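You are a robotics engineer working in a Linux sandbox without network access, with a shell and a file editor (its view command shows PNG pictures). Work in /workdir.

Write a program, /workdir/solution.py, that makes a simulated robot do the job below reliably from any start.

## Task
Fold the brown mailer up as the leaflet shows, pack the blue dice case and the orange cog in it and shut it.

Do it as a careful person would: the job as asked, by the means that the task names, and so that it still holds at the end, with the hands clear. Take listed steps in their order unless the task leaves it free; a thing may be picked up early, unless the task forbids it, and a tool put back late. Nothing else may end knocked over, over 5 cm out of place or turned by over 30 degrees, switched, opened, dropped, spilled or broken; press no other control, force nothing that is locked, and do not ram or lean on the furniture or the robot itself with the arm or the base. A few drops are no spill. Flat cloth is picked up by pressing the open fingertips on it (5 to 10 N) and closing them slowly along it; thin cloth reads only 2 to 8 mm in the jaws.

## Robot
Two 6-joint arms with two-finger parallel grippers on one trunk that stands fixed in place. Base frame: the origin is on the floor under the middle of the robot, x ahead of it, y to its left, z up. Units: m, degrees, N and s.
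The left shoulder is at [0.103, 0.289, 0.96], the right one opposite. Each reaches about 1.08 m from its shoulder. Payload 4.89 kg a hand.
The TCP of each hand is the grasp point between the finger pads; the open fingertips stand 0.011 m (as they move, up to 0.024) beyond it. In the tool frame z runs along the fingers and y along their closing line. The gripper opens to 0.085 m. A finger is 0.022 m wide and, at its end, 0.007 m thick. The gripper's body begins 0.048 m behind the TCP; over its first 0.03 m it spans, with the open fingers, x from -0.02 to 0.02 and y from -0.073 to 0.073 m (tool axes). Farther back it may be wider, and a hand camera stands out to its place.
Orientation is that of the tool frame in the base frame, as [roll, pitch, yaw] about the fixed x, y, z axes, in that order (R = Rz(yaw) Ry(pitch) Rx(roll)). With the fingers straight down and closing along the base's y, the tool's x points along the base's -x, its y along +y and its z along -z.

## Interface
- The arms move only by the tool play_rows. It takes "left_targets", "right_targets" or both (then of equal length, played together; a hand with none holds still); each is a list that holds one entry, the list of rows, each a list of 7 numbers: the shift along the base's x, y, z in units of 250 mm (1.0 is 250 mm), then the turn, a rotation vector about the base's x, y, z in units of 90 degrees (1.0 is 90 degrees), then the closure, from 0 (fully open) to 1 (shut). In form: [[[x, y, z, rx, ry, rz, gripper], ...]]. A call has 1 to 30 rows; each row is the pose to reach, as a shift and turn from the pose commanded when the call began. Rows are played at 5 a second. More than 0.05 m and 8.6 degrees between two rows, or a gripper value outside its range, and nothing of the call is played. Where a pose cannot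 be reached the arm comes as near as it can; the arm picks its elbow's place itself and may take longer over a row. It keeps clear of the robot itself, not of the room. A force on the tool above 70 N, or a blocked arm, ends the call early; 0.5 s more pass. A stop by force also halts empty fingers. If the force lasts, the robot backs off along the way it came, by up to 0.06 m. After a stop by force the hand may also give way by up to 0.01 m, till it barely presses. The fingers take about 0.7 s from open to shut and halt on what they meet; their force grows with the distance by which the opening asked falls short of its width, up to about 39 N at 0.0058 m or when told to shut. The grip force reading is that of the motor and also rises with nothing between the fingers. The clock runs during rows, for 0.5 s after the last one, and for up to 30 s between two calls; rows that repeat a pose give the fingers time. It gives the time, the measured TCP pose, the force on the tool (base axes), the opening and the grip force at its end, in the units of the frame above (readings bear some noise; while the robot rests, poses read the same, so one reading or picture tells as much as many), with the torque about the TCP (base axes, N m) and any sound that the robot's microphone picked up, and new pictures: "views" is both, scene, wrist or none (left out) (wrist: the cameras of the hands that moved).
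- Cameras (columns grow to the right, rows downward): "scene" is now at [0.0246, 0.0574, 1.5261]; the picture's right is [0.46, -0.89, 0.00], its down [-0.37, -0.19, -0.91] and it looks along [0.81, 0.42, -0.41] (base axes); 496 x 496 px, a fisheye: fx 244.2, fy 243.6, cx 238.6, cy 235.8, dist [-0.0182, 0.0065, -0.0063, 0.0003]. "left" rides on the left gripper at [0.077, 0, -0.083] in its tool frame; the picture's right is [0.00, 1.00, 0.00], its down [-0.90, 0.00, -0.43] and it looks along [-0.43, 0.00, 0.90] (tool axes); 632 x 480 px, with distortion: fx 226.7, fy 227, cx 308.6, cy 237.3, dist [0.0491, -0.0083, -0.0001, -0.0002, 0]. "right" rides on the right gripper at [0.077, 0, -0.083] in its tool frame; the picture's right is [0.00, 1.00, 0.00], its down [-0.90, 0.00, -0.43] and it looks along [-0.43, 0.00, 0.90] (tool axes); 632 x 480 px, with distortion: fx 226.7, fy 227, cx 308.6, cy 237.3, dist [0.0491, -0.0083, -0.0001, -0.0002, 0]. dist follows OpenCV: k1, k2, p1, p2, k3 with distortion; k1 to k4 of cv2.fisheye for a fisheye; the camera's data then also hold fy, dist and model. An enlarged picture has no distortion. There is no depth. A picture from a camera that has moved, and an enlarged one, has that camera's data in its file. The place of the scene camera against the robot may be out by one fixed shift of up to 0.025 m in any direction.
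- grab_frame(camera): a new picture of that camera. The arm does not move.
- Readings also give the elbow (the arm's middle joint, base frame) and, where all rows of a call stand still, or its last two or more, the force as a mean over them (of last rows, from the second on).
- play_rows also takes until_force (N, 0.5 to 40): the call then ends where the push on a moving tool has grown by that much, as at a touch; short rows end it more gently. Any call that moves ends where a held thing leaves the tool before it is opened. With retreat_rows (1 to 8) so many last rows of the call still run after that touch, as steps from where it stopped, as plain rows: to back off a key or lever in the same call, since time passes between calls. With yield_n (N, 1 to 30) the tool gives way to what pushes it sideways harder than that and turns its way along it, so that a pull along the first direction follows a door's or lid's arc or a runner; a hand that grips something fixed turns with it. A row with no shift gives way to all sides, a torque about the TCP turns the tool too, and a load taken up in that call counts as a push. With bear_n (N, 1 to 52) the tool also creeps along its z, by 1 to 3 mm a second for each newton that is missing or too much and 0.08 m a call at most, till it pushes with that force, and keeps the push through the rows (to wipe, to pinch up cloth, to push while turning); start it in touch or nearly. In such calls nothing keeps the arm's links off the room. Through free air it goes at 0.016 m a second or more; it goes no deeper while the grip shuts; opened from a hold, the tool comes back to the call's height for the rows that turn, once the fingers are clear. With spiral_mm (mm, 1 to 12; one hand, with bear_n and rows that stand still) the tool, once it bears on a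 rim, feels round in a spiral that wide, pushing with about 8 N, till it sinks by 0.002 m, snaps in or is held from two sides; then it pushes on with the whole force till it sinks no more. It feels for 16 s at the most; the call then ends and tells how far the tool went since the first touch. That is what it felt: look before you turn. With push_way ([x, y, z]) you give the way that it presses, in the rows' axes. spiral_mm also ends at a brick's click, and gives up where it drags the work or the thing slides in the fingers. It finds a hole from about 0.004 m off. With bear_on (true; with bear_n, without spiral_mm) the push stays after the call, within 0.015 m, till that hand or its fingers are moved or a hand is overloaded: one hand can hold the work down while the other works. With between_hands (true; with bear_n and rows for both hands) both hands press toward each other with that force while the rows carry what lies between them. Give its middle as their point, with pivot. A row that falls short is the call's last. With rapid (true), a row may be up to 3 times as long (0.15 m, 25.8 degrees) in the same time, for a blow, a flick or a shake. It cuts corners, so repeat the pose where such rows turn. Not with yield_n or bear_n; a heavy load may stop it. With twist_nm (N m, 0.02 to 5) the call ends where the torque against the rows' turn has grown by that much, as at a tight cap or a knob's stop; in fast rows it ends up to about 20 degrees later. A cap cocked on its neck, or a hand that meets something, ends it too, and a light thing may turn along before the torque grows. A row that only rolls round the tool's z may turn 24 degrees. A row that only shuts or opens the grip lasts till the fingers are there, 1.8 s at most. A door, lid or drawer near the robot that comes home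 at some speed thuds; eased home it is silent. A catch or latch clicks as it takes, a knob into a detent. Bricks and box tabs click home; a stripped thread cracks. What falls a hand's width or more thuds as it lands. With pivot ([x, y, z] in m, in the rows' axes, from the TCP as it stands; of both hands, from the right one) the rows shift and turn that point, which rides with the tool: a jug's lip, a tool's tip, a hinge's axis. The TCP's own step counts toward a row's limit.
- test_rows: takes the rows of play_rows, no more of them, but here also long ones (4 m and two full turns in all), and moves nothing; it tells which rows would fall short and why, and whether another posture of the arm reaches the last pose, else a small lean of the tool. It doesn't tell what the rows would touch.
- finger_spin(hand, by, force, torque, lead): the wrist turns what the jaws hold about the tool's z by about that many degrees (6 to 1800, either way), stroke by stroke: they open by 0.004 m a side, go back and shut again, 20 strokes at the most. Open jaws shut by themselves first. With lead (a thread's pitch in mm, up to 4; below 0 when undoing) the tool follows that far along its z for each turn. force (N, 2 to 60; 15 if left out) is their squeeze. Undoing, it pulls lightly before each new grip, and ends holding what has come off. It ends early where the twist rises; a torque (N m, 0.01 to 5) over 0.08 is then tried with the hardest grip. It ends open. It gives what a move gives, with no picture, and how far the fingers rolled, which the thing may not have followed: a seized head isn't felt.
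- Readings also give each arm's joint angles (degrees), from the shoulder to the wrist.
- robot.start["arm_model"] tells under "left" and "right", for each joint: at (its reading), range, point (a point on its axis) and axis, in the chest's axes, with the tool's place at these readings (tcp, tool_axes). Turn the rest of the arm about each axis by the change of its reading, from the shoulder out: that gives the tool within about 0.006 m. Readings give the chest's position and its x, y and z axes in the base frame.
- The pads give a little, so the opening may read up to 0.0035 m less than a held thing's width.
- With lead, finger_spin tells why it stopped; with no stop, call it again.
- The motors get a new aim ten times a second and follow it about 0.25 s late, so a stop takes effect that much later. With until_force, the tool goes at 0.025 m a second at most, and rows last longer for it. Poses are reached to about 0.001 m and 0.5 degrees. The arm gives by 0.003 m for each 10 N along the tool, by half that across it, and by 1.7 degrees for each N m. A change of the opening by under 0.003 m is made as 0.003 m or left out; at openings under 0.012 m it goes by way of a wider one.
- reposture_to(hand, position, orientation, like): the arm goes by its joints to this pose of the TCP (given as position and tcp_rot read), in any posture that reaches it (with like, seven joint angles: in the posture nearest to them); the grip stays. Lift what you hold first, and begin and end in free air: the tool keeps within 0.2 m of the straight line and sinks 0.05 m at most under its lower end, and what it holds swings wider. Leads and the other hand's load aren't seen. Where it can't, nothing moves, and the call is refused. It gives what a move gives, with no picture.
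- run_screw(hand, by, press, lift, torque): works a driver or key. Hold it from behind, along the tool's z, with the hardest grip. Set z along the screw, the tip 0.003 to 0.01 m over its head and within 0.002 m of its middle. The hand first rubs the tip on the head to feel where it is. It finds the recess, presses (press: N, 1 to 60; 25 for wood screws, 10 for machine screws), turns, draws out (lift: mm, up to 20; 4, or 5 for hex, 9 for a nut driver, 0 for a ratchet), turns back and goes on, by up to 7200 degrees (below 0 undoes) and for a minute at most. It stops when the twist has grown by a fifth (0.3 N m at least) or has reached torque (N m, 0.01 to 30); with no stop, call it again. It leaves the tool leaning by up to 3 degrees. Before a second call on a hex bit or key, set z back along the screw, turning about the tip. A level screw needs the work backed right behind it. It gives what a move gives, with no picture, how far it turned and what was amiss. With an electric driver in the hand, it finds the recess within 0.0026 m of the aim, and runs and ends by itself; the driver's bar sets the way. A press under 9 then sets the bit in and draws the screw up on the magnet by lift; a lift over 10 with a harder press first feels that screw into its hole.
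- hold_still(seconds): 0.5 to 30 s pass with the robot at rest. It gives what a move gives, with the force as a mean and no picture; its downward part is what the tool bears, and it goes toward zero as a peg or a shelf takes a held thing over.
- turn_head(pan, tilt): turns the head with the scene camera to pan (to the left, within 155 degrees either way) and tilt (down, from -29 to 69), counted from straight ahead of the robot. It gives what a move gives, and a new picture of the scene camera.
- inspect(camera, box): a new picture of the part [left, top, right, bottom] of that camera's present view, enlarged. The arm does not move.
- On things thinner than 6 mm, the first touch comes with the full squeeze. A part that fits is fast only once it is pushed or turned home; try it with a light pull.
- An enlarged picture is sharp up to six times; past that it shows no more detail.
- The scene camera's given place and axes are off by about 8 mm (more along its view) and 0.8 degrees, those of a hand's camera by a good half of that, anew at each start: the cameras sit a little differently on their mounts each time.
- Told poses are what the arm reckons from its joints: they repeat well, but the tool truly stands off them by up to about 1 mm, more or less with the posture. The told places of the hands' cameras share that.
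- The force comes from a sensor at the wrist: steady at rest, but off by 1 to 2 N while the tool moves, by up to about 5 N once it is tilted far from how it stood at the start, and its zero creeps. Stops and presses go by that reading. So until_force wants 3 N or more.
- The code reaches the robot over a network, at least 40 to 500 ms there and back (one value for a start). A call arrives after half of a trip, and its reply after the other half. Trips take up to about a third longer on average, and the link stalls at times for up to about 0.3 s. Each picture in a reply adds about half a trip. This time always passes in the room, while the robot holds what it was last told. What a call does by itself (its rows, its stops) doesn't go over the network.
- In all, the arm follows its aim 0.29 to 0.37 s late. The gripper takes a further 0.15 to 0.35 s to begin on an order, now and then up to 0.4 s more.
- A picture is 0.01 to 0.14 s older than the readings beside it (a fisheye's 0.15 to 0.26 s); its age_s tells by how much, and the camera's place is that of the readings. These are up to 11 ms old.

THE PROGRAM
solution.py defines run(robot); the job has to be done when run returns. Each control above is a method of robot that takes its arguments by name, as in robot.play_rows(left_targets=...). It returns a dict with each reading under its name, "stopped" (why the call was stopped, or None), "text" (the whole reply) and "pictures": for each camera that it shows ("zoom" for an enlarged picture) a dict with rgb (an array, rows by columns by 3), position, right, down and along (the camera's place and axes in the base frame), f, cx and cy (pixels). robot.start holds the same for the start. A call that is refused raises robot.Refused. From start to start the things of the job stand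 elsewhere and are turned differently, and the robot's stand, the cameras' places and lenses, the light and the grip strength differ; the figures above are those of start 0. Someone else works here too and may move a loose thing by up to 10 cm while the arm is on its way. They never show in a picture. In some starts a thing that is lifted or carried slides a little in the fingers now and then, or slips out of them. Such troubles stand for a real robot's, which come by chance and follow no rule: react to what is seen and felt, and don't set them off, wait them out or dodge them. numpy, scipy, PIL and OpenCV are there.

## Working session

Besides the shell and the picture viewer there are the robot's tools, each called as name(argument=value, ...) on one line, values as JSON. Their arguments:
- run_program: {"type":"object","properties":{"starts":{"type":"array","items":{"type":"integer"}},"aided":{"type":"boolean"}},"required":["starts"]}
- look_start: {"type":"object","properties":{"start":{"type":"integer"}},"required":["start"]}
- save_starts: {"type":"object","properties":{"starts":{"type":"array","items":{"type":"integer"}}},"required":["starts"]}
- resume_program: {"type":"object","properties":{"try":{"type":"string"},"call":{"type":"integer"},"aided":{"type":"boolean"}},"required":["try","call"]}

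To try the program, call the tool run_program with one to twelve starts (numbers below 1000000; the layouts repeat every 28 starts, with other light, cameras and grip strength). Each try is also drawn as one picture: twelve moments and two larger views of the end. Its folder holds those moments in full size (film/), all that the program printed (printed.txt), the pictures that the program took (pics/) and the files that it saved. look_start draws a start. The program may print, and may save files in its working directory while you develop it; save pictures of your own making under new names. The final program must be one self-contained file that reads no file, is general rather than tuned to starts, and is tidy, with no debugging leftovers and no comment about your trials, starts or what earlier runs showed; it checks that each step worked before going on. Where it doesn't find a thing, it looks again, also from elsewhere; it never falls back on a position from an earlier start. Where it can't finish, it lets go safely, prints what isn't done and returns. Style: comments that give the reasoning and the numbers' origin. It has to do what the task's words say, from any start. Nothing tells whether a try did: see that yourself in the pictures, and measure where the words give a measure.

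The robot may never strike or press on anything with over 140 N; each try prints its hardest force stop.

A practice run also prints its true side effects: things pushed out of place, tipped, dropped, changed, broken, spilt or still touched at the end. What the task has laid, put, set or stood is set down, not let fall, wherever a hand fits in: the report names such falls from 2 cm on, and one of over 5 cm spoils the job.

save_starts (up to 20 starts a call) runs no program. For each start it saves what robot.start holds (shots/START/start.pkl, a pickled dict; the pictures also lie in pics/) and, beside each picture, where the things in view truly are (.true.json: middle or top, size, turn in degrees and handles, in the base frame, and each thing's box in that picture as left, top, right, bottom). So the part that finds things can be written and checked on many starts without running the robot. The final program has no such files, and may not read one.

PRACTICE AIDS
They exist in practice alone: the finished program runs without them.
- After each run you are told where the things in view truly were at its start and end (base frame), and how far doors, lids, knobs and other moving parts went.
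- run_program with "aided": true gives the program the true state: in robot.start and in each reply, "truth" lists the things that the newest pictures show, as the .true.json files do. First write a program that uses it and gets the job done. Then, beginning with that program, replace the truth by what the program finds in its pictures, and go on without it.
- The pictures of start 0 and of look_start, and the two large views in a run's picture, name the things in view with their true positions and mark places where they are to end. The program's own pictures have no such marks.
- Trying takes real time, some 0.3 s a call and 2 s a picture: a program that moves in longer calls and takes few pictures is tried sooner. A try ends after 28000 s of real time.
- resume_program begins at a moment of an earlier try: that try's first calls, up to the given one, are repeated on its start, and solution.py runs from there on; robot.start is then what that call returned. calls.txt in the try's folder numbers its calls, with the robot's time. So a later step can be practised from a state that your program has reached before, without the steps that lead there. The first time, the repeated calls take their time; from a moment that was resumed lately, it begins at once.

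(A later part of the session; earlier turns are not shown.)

View /workdir/runs/003_start0/film.png

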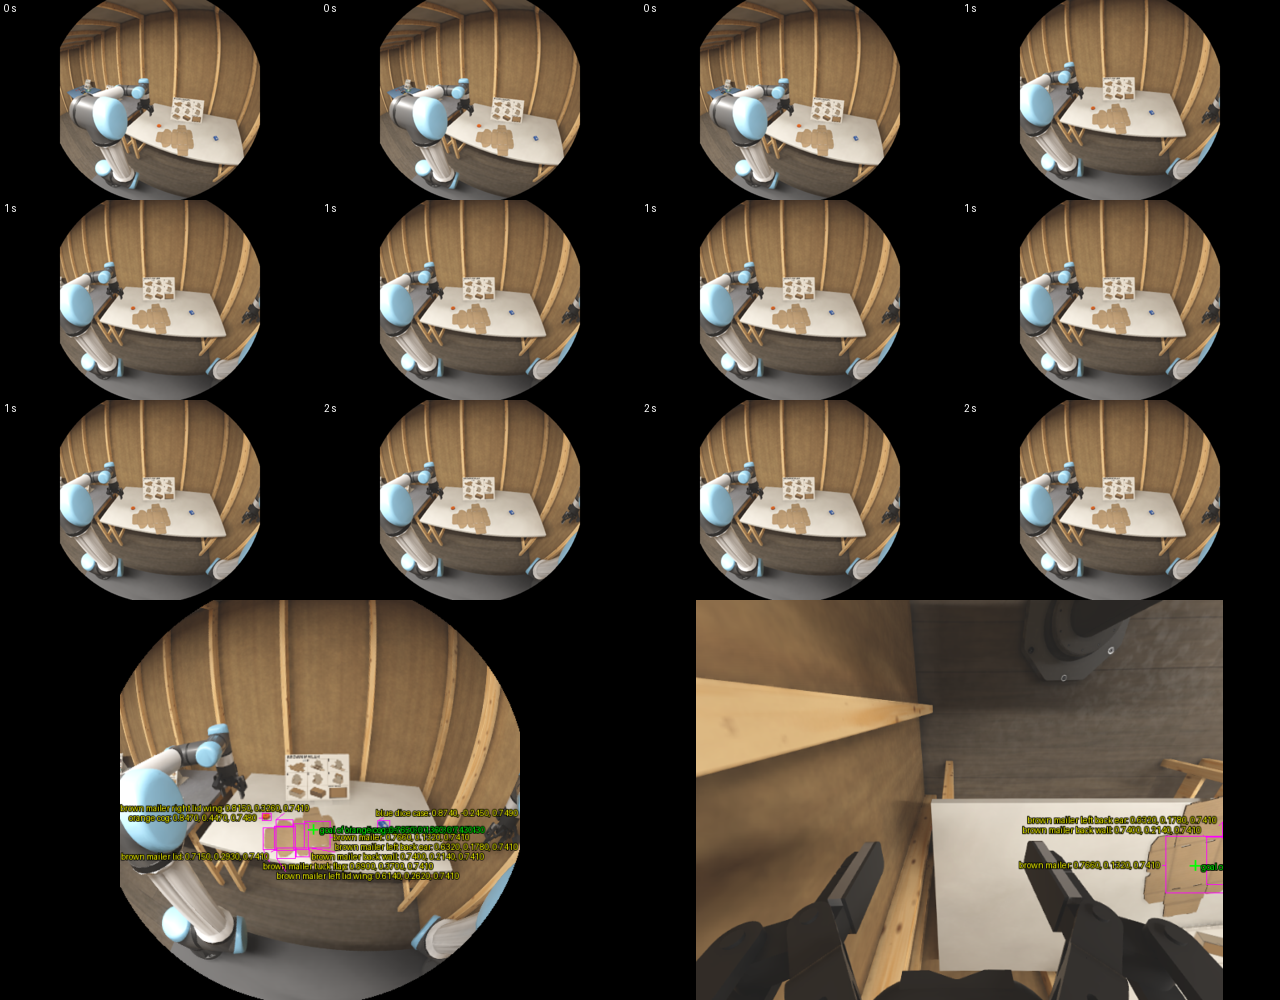

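View /workdir/runs/003_start0/pics/002_zoom.png

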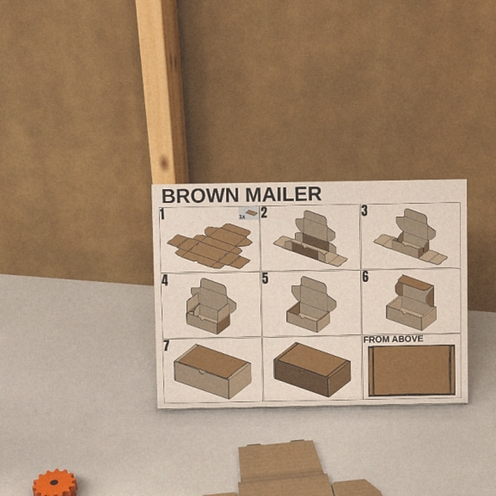

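View /workdir/runs/003_start0/pics/003_zoom.png

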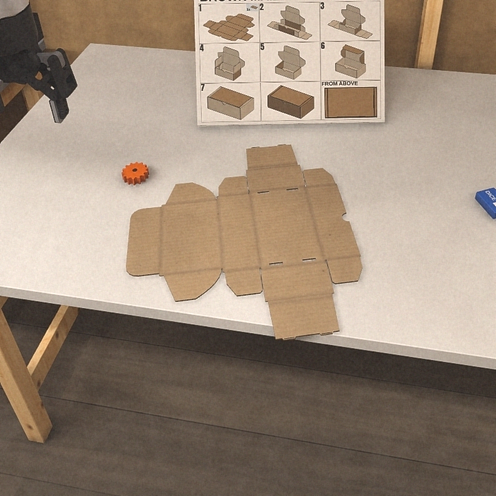

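```bash
cd /workdir; mkdir -p notes; cat > solution.py <<'E'
import numpy as np
from scipy.spatial.transform import Rotation as Rot, Slerp
def rpy(v): return Rot.from_euler('xyz',v,degrees=True)
class Arm:
    def __init__(s,robot,name):
        s.r=robot;s.n=name
        s.p=np.array(robot.start[name+'_position']);s.R=rpy(robot.start[name+'_tcp_rot']);s.g=0
    def go(s,p,R=None,g=None,step=0.04,**kw):
        R=s.R if R is None else R
        g=s.g if g is None else g
        p=np.array(p,float)
        d=p-s.p; w=(R*s.R.inv()).as_rotvec()
        n=int(max(1,np.ceil(np.linalg.norm(d)/step),np.ceil(np.degrees(np.linalg.norm(w))/8)))
        rows=[list(d*k/n/0.25)+list(w*k/n/(np.pi/2))+[g] for k in range(1,n+1)]
        out=s.r.play_rows(**{s.n+'_targets':[[list(map(float,x)) for x in rows]]},**kw)
        s.p,s.R,s.g=p,R,g
        print(out['text'])
        return out
def run(robot):
    L=Arm(robot,'left')
    D=rpy([180,0,180])
    R=Rot.from_euler('y',25.4,degrees=True)*D
    # straight-down camera
    def cam_to(c,R): return np.array(c)-R.apply([0.077,0,-0.083])
    L.go([0.6,0.4,1.1],D,g=1)
    L.go(cam_to([0.74,0.2,1.1],R),R,views='both')
    robot.inspect(camera='left',box=[130,50,500,420])
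    L.go(cam_to([0.74,0.2,1.0],R),R,views='both')
    for b in ([150,40,310,200],[150,280,310,440],[60,140,260,340],[250,40,450,240],[250,240,450,440],[400,140,600,340]):
        robot.inspect(camera='left',box=b)
    robot.inspect(camera='scene',box=[270,235,365,310])
    robot.inspect(camera='scene',box=[272,245,322,285])
    robot.inspect(camera='scene',box=[310,245,360,285])
    robot.inspect(camera='scene',box=[272,270,322,310])
    robot.inspect(camera='scene',box=[310,270,360,310])
    R=Rot.from_euler('y',-30,degrees=True)*D
    L.go(cam_to([0.78,0.12,1.05],R),R,views='both')
    robot.inspect(camera='left',box=[170,60,450,340])
E
```

```text
(no output)
```

run_program(starts=[0], aided=true)

```text
start 0: the program ran to its end; ended at 11 s after 17 calls; force stops 0; side effects: none; picture: runs/004_start0/film.png
truly, at the start (base frame, m): brown mailer middle [0.766, 0.132, 0.741], turned 18.0 degrees; blue dice case middle [0.874, -0.245, 0.749], turned -152.0 degrees; brown mailer inside top [0.765, 0.136, 0.743], turned 18.0 degrees; orange cog middle [0.847, 0.447, 0.748], turned 31.0 degrees; brown mailer tuck flap middle [0.69, 0.37, 0.741], turned to -0.0 degrees (shut 90.0, open 0.0); brown mailer left lid wing middle [0.614, 0.262, 0.741], turned to 0.0 degrees (shut 90.0, open 0.0); brown mailer lid middle [0.715, 0.293, 0.741], turned to -0.0 degrees (shut 90.0, open 0.0); brown mailer right lid wing middle [0.815, 0.326, 0.741], turned to 0.0 degrees (shut 90.0, open 0.0); brown mailer back wall middle [0.74, 0.214, 0.741], turned to -0.0 degrees (shut 90.0, open 0.0); brown mailer left back ear middle [0.632, 0.178, 0.741], turned to 0.0 degrees (shut 90.0, open 0.0)
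truly, at the end (base frame, m): brown mailer middle [0.766, 0.132, 0.741], turned 18.0 degrees; blue dice case middle [0.874, -0.245, 0.749], turned -152.0 degrees; brown mailer inside top [0.765, 0.136, 0.743], turned 18.0 degrees; orange cog middle [0.847, 0.447, 0.748], turned 31.0 degrees; brown mailer right front ear middle [0.9, 0.086, 0.741], turned to -0.0 degrees (shut 90.0, open 0.0); brown mailer right outer wall middle [0.885, 0.17, 0.741], turned to -0.0 degrees (shut 90.0, open 0.0); brown mailer right wall top middle [0.918, 0.18, 0.741], turned to 0.0 degrees (shut 90.0, open 0.0); brown mailer right inner wall middle [0.951, 0.191, 0.741], turned to 0.0 degrees (shut 90.0, open 0.0); brown mailer front wall middle [0.792, 0.051, 0.741], turned to 0.0 degrees (shut 90.0, open 0.0); brown mailer right back ear middle [0.849, 0.247, 0.741], turned to 0.0 degrees (shut 90.0, open 0.0); brown mailer back wall middle [0.74, 0.214, 0.741], turned to -0.0 degrees (shut 90.0, open 0.0); leaflet middle [1.159, 0.182, 0.873], turned -79.0 degrees; brown mailer right lid wing middle [0.815, 0.326, 0.741], turned to 0.0 degrees (shut 90.0, open 0.0); brown mailer left front ear middle [0.683, 0.017, 0.741], turned to -0.0 degrees (shut 90.0, open 0.0); brown mailer left outer wall middle [0.647, 0.094, 0.741], turned to -0.0 degrees (shut 90.0, open 0.0); brown mailer lid middle [0.715, 0.293, 0.741], turned to -0.0 degrees (shut 90.0, open 0.0)
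truly, parts that move: brown mailer tuck flap turns from 90 (shut) to 0 (open) degrees: -0 at the start, -0 to -0 on the way, -0 at the end; brown mailer left lid wing turns from 90 (shut) to 0 (open) degrees: 0 at the start, 0 to 0 on the way, 0 at the end; brown mailer lid turns from 90 (shut) to 0 (open) degrees: -0 at the start, -0 to -0 on the way, -0 at the end; brown mailer right lid wing turns from 90 (shut) to 0 (open) degrees: 0 at the start, 0 to 0 on the way, 0 at the end; brown mailer back wall turns from 90 (shut) to 0 (open) degrees: -0 at the start, -0 to -0 on the way, -0 at the end; brown mailer left back ear turns from 90 (shut) to 0 (open) degrees: 0 at the start, 0 to 0 on the way, 0 at the end; brown mailer right back ear turns from 90 (shut) to 0 (open) degrees: 0 at the start, 0 to 0 on the way, 0 at the end; brown mailer right outer wall turns from 90 (shut) to 0 (open) degrees: -0 at the start, -0 to -0 on the way, -0 at the end
96]
chest axes: [[1.0, 0.0, 0.0], [0.0, 1.0, 0.0], [0.0, 0.0, 1.0]]
head pan, tilt: [27.4, 24.3]
time_s: 5.1
left_position: [0.774, 0.2005, 0.9912]
left_tcp_rot: [-180.0, -25.4, 179.8]
left_contact_force: [-0.2, -0.4, 0.1]
left_moment: [0.05, -0.07, -0.03]
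left_grip_width: 0.0
left_grasp_force: 31.2
left_joint angles: [5.9, 57.6, 0.0, 22.8, 55.2, 87.5, 5.2]
left_elbow: [0.4159, 0.3761, 1.1871]
right_position: [0.4163, -0.5634, 1.0978]
right_tcp_rot: [-180.0, 0.0, -180.0]
right_contact_force: [0.2, 0.4, -0.2]
right_moment: [-0.04, 0.03, 0.0]
right_grip_width: 0.0851
right_grasp_force: 0.0
right_joint angles: [-42.3, -18.0, 0.0, 111.6, 93.6, 90.0, -42.3]
right_elbow: [-0.0319, -0.3261, 1.364]
left joints allow a turn about the tool's z of: [180.0, -170.0]
chest position: [-0.0001, -0.0001, 0.96]
chest axes: [[1.0, 0.0, 0.0], [0.0, 1.0, 0.0], [0.0, 0.0, 1.0]]
head pan, tilt: [27.4, 24.3]
time_s: 7.5
left_position: [0.7744, 0.1998, 0.8921]
left_tcp_rot: [-180.0, -25.3, 179.8]
left_contact_force: [-0.1, 0.5, -0.4]
left_moment: [-0.06, -0.02, 0.03]
left_grip_width: 0.0
left_grasp_force: 31.4
left_joint angles: [6.0, 56.9, 0.0, 38.8, 70.4, 87.5, 5.3]
left_elbow: [0.4131, 0.3759, 1.1918]
right_position: [0.4163, -0.5634, 1.0978]
right_tcp_rot: [-180.0, 0.0, -180.0]
right_contact_force: [0.0, 0.3, -0.3]
right_moment: [-0.04, 0.0, 0.0]
right_grip_width: 0.0851
right_grasp_force: 0.0
right_joint angles: [-42.3, -18.0, 0.0, 111.6, 93.6, 90.0, -42.3]
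right_elbow: [-0.0319, -0.3261, 1.364]
left joints allow a turn about the tool's z of: [180.0, -170.0]
chest position: [-0.0001, -0.0001, 0.96]
chest axes: [[1.0, 0.0, 0.0], [0.0, 1.0, 0.0], [0.0, 0.0, 1.0]]
head pan, tilt: [27.4, 24.3]
time_s: 10.8
left_position: [0.8879, 0.1203, 1.017]
left_tcp_rot: [-180.0, 29.8, 179.8]
left_contact_force: [0.9, 0.8, -0.2]
left_moment: [-0.11, 0.11, -0.03]
left_grip_width: 0.0
left_grasp_force: 31.5
left_joint angles: [12.9, 42.8, 0.0, 61.0, 132.9, 96.3, 11.1]
left_elbow: [0.3399, 0.3489, 1.272]
right_position: [0.4163, -0.5633, 1.0978]
right_tcp_rot: [-180.0, 0.0, -180.0]
right_contact_force: [0.2, 0.6, 0.2]
right_moment: [-0.08, 0.03, 0.0]
right_grip_width: 0.0851
right_grasp_force: 0.0
right_joint angles: [-42.3, -18.0, 0.0, 111.6, 93.6, 90.0, -42.3]
right_elbow: [-0.0319, -0.3261, 1.364]
left joints allow a turn about the tool's z of: [180.0, -160.0]
chest position: [-0.0001, -0.0001, 0.96]
chest axes: [[1.0, 0.0, 0.0], [0.0, 1.0, 0.0], [0.0, 0.0, 1.0]]
head pan, tilt: [27.4, 24.3]
```

```bash
cd /workdir; ls runs/004_start0/pics/*.png; cat > mont.py <<'E'
import sys
from PIL import Image, ImageDraw
import os
def mont(files,cols=3,out='/tmp/m.png',w=None):
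    ims=[Image.open(f).convert('RGB') for f in files]
    if w: ims=[i.resize((w,int(i.size[1]*w/i.size[0])),Image.LANCZOS) for i in ims]
    W=max(i.size[0] for i in ims);H=max(i.size[1] for i in ims)
    rows=(len(ims)+cols-1)//cols
    m=Image.new('RGB',(W*cols,H*rows))
    d=ImageDraw.Draw(m)
    for k,(i,f) in enumerate(zip(ims,files)):
        m.paste(i,(W*(k%cols),H*(k//cols))); d.text((W*(k%cols)+3,H*(k//cols)+3),os.path.basename(f),fill=(255,255,0))
    m.save(out)
if __name__=='__main__':
    a=sys.argv[1:]
    mont(a[3:],int(a[1]),a[0],int(a[2]) or None)
E
cd runs/004_start0/pics; python3 /workdir/mont.py /tmp/m.png 3 0 003_zoom.png 004_left.png 005_zoom.png 006_zoom.png 007_zoom.png 008_zoom.png 009_zoom.png 010_zoom.png 002_left.png;  python3 /workdir/mont.py /tmp/m2.png 3 0 011_zoom.png 012_zoom.png 013_zoom.png 014_zoom.png 015_zoom.png 017_zoom.png
```

```text
runs/004_start0/pics/000_left.png
runs/004_start0/pics/000_right.png
runs/004_start0/pics/000_scene.png
runs/004_start0/pics/002_left.png
runs/004_start0/pics/002_scene.png
runs/004_start0/pics/003_zoom.png
runs/004_start0/pics/004_left.png
runs/004_start0/pics/004_scene.png
runs/004_start0/pics/005_zoom.png
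runs/004_start0/pics/006_zoom.png
runs/004_start0/pics/007_zoom.png
runs/004_start0/pics/008_zoom.png
runs/004_start0/pics/009_zoom.png
runs/004_start0/pics/010_zoom.png
runs/004_start0/pics/011_zoom.png
runs/004_start0/pics/012_zoom.png
runs/004_start0/pics/013_zoom.png
runs/004_start0/pics/014_zoom.png
runs/004_start0/pics/015_zoom.png
runs/004_start0/pics/016_left.png
runs/004_start0/pics/016_scene.png
runs/004_start0/pics/017_zoom.png
```

View /tmp/m.png

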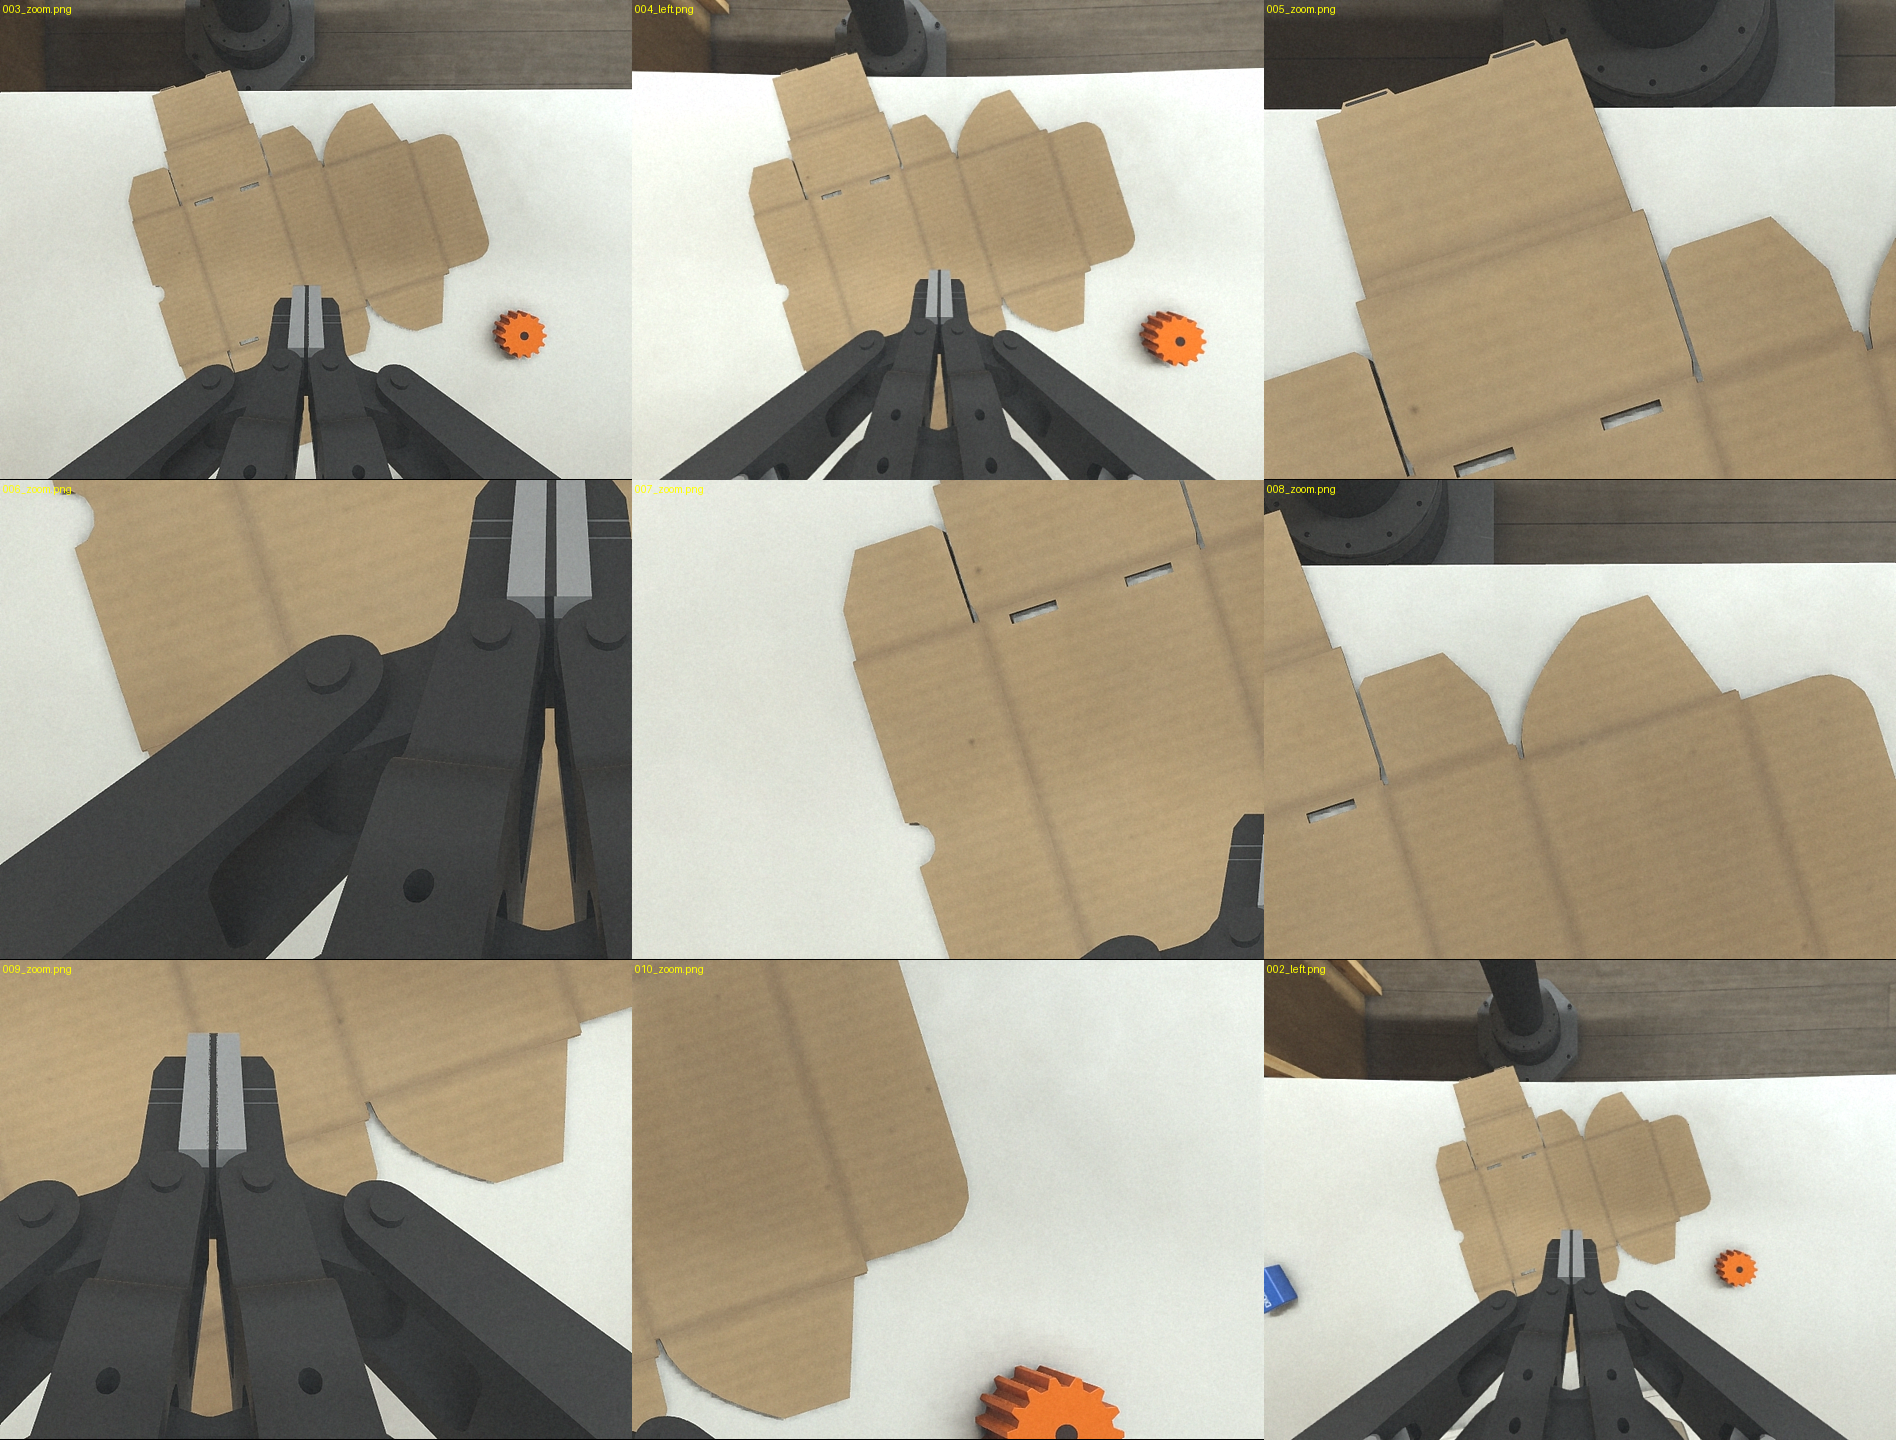

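View /tmp/m2.png

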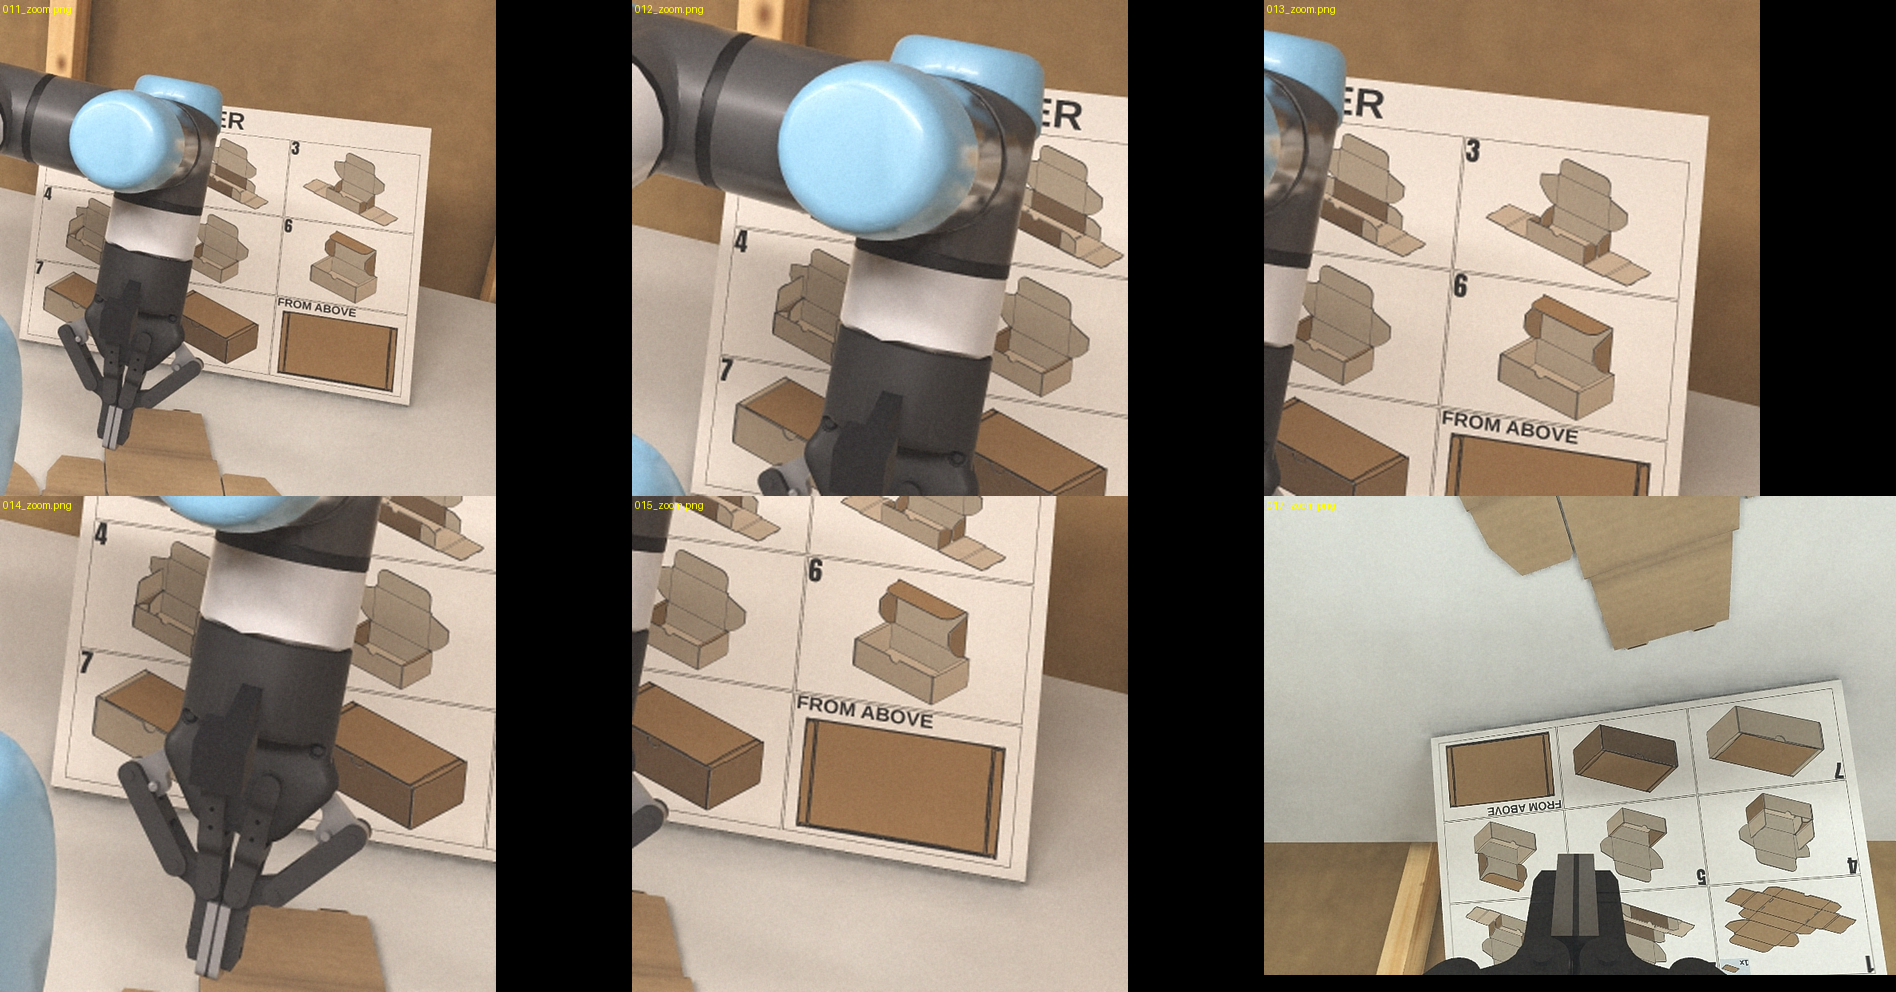

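```bash
cd /workdir; cat > solution.py <<'E'
import numpy as np, json
from scipy.spatial.transform import Rotation as Rot, Slerp
def rpy(v): return Rot.from_euler('xyz',v,degrees=True)
class Arm:
    def __init__(s,robot,name):
        s.r=robot;s.n=name
        s.p=np.array(robot.start[name+'_position']);s.R=rpy(robot.start[name+'_tcp_rot']);s.g=0
    def go(s,p,R=None,g=None,step=0.04,**kw):
        R=s.R if R is None else R
        g=s.g if g is None else g
        p=np.array(p,float)
        d=p-s.p; w=(R*s.R.inv()).as_rotvec()
        n=int(max(1,np.ceil(np.linalg.norm(d)/step),np.ceil(np.degrees(np.linalg.norm(w))/8)))
        rows=[list(d*k/n/0.25)+list(w*k/n/(np.pi/2))+[g] for k in range(1,n+1)]
        out=s.r.play_rows(**{s.n+'_targets':[[list(map(float,x)) for x in rows]]},**kw)
        s.p,s.R,s.g=p,R,g
        return out
T={}
def keep(o):
    for t in o.get('truth',[]): T[t['name']]=t
    return o
def run(robot):
    L=Arm(robot,'left')
    keep(robot.start)
    for b in ([274,240,318,280],[296,242,340,282],[318,244,362,284],[274,262,318,302],[296,264,340,304],[316,266,360,306]):
        keep(robot.inspect(camera='scene',box=b))
    D=rpy([180,0,180])
    R=Rot.from_euler('y',25.4,degrees=True)*D
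    def cam_to(c,R): return np.array(c)-R.apply([0.077,0,-0.083])
    keep(L.go(cam_to([0.74,0.2,1.0],R),R,views='wrist'))
    for c in ([0.60,0.08,0.95],[0.72,0.05,0.95],[0.72,0.3,0.95],[0.85,0.15,0.95]):
        R=Rot.from_euler('y',10,degrees=True)*D
        keep(L.go(cam_to(c,R),R,views='wrist'))
        keep(robot.inspect(camera='left',box=[170,60,450,280]))
    R=Rot.from_euler('y',-40,degrees=True)*D
    keep(L.go(cam_to([0.85,0.12,1.02],R),R,views='wrist'))
    keep(robot.inspect(camera='left',box=[170,100,450,340]))
    json.dump(T,open('truth.json','w'))
E
```

```text
(no output)
```

run_program(starts=[0], aided=true)

```text
start 0: the program ran to its end; ended at 15 s after 17 calls; force stops 0; side effects: none; picture: runs/005_start0/film.png
truly, at the start (base frame, m): brown mailer middle [0.766, 0.132, 0.741], turned 18.0 degrees; blue dice case middle [0.874, -0.245, 0.749], turned -152.0 degrees; brown mailer inside top [0.765, 0.136, 0.743], turned 18.0 degrees; orange cog middle [0.847, 0.447, 0.748], turned 31.0 degrees; brown mailer tuck flap middle [0.69, 0.37, 0.741], turned to -0.0 degrees (shut 90.0, open 0.0); brown mailer left lid wing middle [0.614, 0.262, 0.741], turned to 0.0 degrees (shut 90.0, open 0.0); brown mailer lid middle [0.715, 0.293, 0.741], turned to -0.0 degrees (shut 90.0, open 0.0); brown mailer right lid wing middle [0.815, 0.326, 0.741], turned to 0.0 degrees (shut 90.0, open 0.0); brown mailer back wall middle [0.74, 0.214, 0.741], turned to -0.0 degrees (shut 90.0, open 0.0); brown mailer left back ear middle [0.632, 0.178, 0.741], turned to 0.0 degrees (shut 90.0, open 0.0)
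truly, at the end (base frame, m): brown mailer middle [0.766, 0.132, 0.741], turned 18.0 degrees; blue dice case middle [0.874, -0.245, 0.749], turned -152.0 degrees; brown mailer inside top [0.765, 0.136, 0.743], turned 18.0 degrees; brown mailer right wall top middle [0.918, 0.18, 0.741], turned to 0.0 degrees (shut 90.0, open 0.0); brown mailer right inner wall middle [0.951, 0.191, 0.741], turned to 0.0 degrees (shut 90.0, open 0.0); brown mailer right outer wall middle [0.885, 0.17, 0.741], turned to -0.0 degrees (shut 90.0, open 0.0); brown mailer right front ear middle [0.9, 0.086, 0.741], turned to -0.0 degrees (shut 90.0, open 0.0); leaflet middle [1.159, 0.182, 0.873], turned -79.0 degrees; brown mailer right back ear middle [0.849, 0.247, 0.741], turned to 0.0 degrees (shut 90.0, open 0.0); brown mailer front wall middle [0.792, 0.051, 0.741], turned to 0.0 degrees (shut 90.0, open 0.0); brown mailer back wall middle [0.74, 0.214, 0.741], turned to -0.0 degrees (shut 90.0, open 0.0); brown mailer lid middle [0.715, 0.293, 0.741], turned to -0.0 degrees (shut 90.0, open 0.0); brown mailer left front ear middle [0.683, 0.017, 0.741], turned to -0.0 degrees (shut 90.0, open 0.0); brown mailer left outer wall middle [0.647, 0.094, 0.741], turned to -0.0 degrees (shut 90.0, open 0.0); brown mailer left back ear middle [0.632, 0.178, 0.741], turned to 0.0 degrees (shut 90.0, open 0.0); brown mailer left wall top middle [0.614, 0.084, 0.741], turned to -0.0 degrees (shut 90.0, open 0.0)
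truly, parts that move: brown mailer tuck flap turns from 90 (shut) to 0 (open) degrees: -0 at the start, -0 to -0 on the way, -0 at the end; brown mailer left lid wing turns from 90 (shut) to 0 (open) degrees: 0 at the start, 0 to 0 on the way, 0 at the end; brown mailer lid turns from 90 (shut) to 0 (open) degrees: -0 at the start, -0 to -0 on the way, -0 at the end; brown mailer right lid wing turns from 90 (shut) to 0 (open) degrees: 0 at the start, 0 to 0 on the way, 0 at the end; brown mailer back wall turns from 90 (shut) to 0 (open) degrees: -0 at the start, -0 to -0 on the way, -0 at the end; brown mailer left back ear turns from 90 (shut) to 0 (open) degrees: 0 at the start, 0 to 0 on the way, 0 at the end; brown mailer right back ear turns from 90 (shut) to 0 (open) degrees: 0 at the start, 0 to 0 on the way, 0 at the end; brown mailer right outer wall turns from 90 (shut) to 0 (open) degrees: -0 at the start, -0 to -0 on the way, -0 at the end
```

```bash
cd /workdir/runs/005_start0; python3 /workdir/mont.py /tmp/m.png 3 0 pics/00[1-6]_zoom.png; python3 - <<'E'
import json,numpy as np
T=json.load(open('truth.json'))
c=np.array(T['brown mailer']['centre'][:2]);a=np.radians(17.6)
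R=np.array([[np.cos(a),np.sin(a)],[-np.sin(a),np.cos(a)]])
f=lambda p:np.round(R@(np.array(p[:2])-c)*1000,1).tolist()
for k,t in T.items():
    if 'pivot' in t: print(k,'c',f(t['centre']),'piv',f(t['pivot']),t['pivot'][2],'ax',np.round(R@t['axis'][:2],2),'h',[f(h) for h in t.get('handles',[])],t['shut_open'])
    else: print(t)
E
```

```text
{'name': 'brown mailer', 'centre': [0.766, 0.132, 0.741], 'size': [0.186, 0.108, 0.003], 'yaw': 18.0, 'tilt': 0, 'foot_top_z': [0.74, 0.743]}
{'name': 'blue dice case', 'centre': [0.874, -0.245, 0.749], 'size': [0.058, 0.04, 0.018], 'yaw': -152.0, 'tilt': 0, 'foot_top_z': [0.74, 0.758]}
{'name': 'brown mailer inside', 'top': [0.765, 0.136, 0.743], 'size': [0.142, 0.081], 'yaw': 18.0}
{'name': 'orange cog', 'centre': [0.847, 0.447, 0.748], 'size': [0.051, 0.051, 0.017], 'yaw': 31.0, 'tilt': 0, 'foot_top_z': [0.74, 0.757]}
brown mailer tuck flap c [-0.5, 249.8] piv [-0.1, 221.4] 0.741 ax [ 1. -0.] h [[-0.5, 269.8]] [90.0, 0.0]
brown mailer left lid wing c [-105.6, 169.9] piv [-82.1, 167.7] 0.741 ax [0. 1.] h [[-128.5, 180.3]] [90.0, 0.0]
brown mailer lid c [0.1, 168.9] piv [-0.8, 116.7] 0.741 ax [ 1. -0.] h [] [90.0, 0.0]
brown mailer right lid wing c [105.4, 170.1] piv [81.7, 168.2] 0.741 ax [-0. -1.] h [[127.4, 179.9]] [90.0, 0.0]
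brown mailer back wall c [0.0, 86.0] piv [0.2, 53.5] 0.741 ax [ 1. -0.] h [] [90.0, 0.0]
brown mailer left back ear c [-113.8, 84.4] piv [-90.1, 86.3] 0.741 ax [0. 1.] h [[-132.1, 79.7]] [90.0, 0.0]
brown mailer right back ear c [113.9, 84.5] piv [89.2, 86.1] 0.741 ax [-0. -1.] h [[131.3, 80.0]] [90.0, 0.0]
brown mailer right outer wall c [124.9, 0.2] piv [93.3, -0.2] 0.741 ax [-0. -1.] h [] [90.0, 0.0]
brown mailer right wall top c [159.4, -0.2] piv [156.2, -0.3] 0.741 ax [-0. -1.] h [] [90.0, 0.0]
brown mailer front wall c [0.3, -85.1] piv [-0.2, -53.5] 0.741 ax [-1.  0.] h [] [90.0, 0.0]
brown mailer left outer wall c [-124.9, -0.2] piv [-93.3, 0.2] 0.741 ax [0. 1.] h [] [90.0, 0.0]
brown mailer right front ear c [113.8, -84.4] piv [90.1, -86.3] 0.741 ax [-0. -1.] h [[131.8, -80.6]] [90.0, 0.0]
brown mailer right inner wall c [194.2, 0.3] piv [162.6, -0.2] 0.741 ax [-0. -1.] h [[217.3, 0.3]] [90.0, 0.0]
brown mailer left wall top c [-159.4, 0.2] piv [-156.2, 0.3] 0.741 ax [0. 1.] h [] [90.0, 0.0]
brown mailer left front ear c [-113.9, -84.5] piv [-90.1, -85.8] 0.741 ax [0. 1.] h [[-131.3, -80.0]] [90.0, 0.0]
brown mailer left inner wall c [-194.2, -0.3] piv [-163.5, 0.5] 0.741 ax [0. 1.] h [[-217.3, -0.3]] [90.0, 0.0]
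{'name': 'leaflet', 'centre': [1.159, 0.182, 0.873], 'size': [0.42, 0.193, 0.265], 'yaw': -79.0, 'tilt': 0, 'foot_top_z': [0.74, 1.005]}
```

View /tmp/m.png

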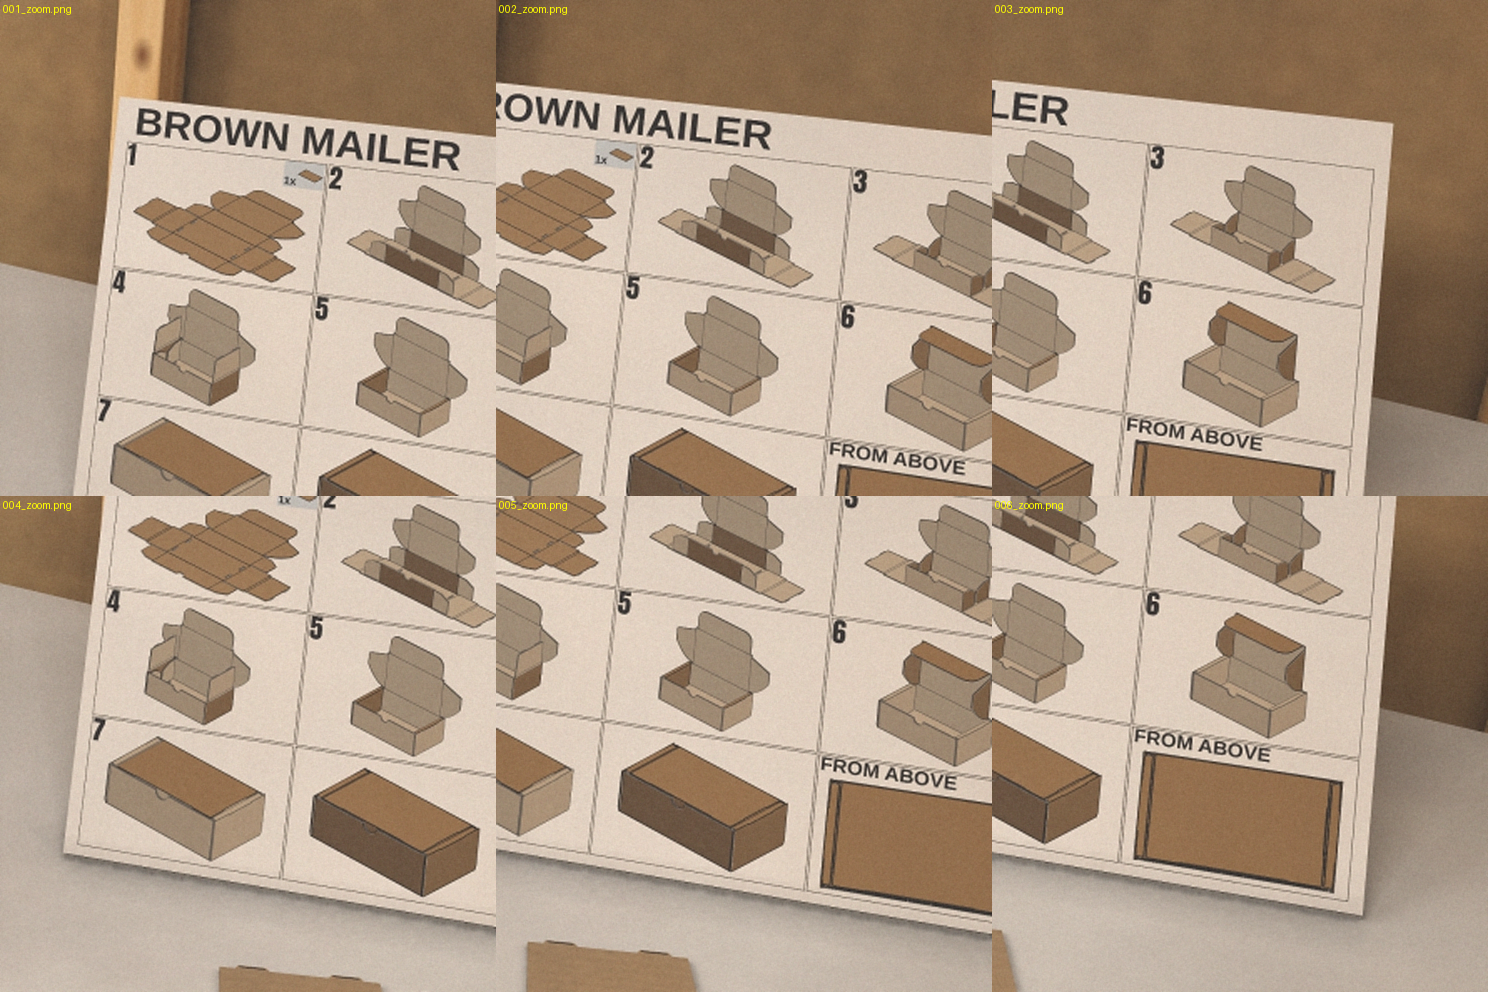

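```bash
cd /workdir; cat > cam.py <<'E'
import numpy as np, json, cv2
from PIL import Image
def load(path):
    c=json.load(open(path.replace('.png','.json')))
    for k in ('position','right','down','along'): c[k]=np.array(c[k])
    c['rgb']=np.array(Image.open(path).convert('RGB'))
    return c
def project(c,P):
    P=np.asarray(P,float)-c['position']
    x=P@c['right'];y=P@c['down'];z=P@c['along']
    d=c.get('dist');m=c.get('model')
    if m=='fisheye':
        r=np.hypot(x,y);th=np.arctan2(r,z)
        td=th*(1+d[0]*th**2+d[1]*th**4+d[2]*th**6+d[3]*th**8)
        s=td/np.maximum(r,1e-9);u=x*s;v=y*s
    else:
        u=x/z;v=y/z
        if d is not None:
            r2=u*u+v*v;k=1+d[0]*r2+d[1]*r2**2+d[4]*r2**3
            u,v=u*k+2*d[2]*u*v+d[3]*(r2+2*u*u),v*k+d[2]*(r2+2*v*v)+2*d[3]*u*v
    return np.stack([u*c['f']+c['cx'],v*c.get('fy',c['f'])+c['cy']],-1)
def rect(c,centre,yaw,z,xr,yr,res):
    xs=np.arange(xr[0],xr[1],res);ys=np.arange(yr[1],yr[0],-res)
    X,Y=np.meshgrid(xs,ys);a=np.radians(yaw)
    P=np.stack([centre[0]+X*np.cos(a)-Y*np.sin(a),centre[1]+X*np.sin(a)+Y*np.cos(a),X*0+z],-1)
    uv=project(c,P).astype(np.float32)
    return cv2.remap(c['rgb'],uv[...,0],uv[...,1],cv2.INTER_CUBIC)
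E
ls runs/005_start0/pics/*.png | tr '\n' ' '; python3 - <<'E'
from cam import *
c=load('runs/005_start0/pics/007_left.png')
c=load('runs/004_start0/pics/003_zoom.png')
res=0.0004
im=rect(c,(0.766,0.132),17.6,0.743,(-0.25,0.25),(-0.14,0.30),res)
for x in range(-240,250,20):
    u=int((x/1000+0.25)/res);cv2.line(im,(u,0),(u,im.shape[0]),(0,0,255) if x%100==0 else (90,160,255),1);cv2.putText(im,str(x),(u+1,10),0,0.35,(255,0,0))
for y in range(-120,300,20):
    v=int((0.30-y/1000)/res);cv2.line(im,(0,v),(im.shape[1],v),(0,0,255) if y%100==0 else (90,160,255),1);cv2.putText(im,str(y),(0,v-1),0,0.35,(255,0,0))
Image.fromarray(im).save('/tmp/m.png')
E
```

```text
runs/005_start0/pics/000_left.png runs/005_start0/pics/000_right.png runs/005_start0/pics/000_scene.png runs/005_start0/pics/001_zoom.png runs/005_start0/pics/002_zoom.png runs/005_start0/pics/003_zoom.png runs/005_start0/pics/004_zoom.png runs/005_start0/pics/005_zoom.png runs/005_start0/pics/006_zoom.png runs/005_start0/pics/007_left.png runs/005_start0/pics/008_left.png runs/005_start0/pics/010_zoom.png runs/005_start0/pics/011_left.png runs/005_start0/pics/012_zoom.png runs/005_start0/pics/013_left.png runs/005_start0/pics/014_zoom.png runs/005_start0/pics/015_left.png runs/005_start0/pics/017_zoom.png runs/005_start0/pics/018_left.png runs/005_start0/pics/019_zoom.png 
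```

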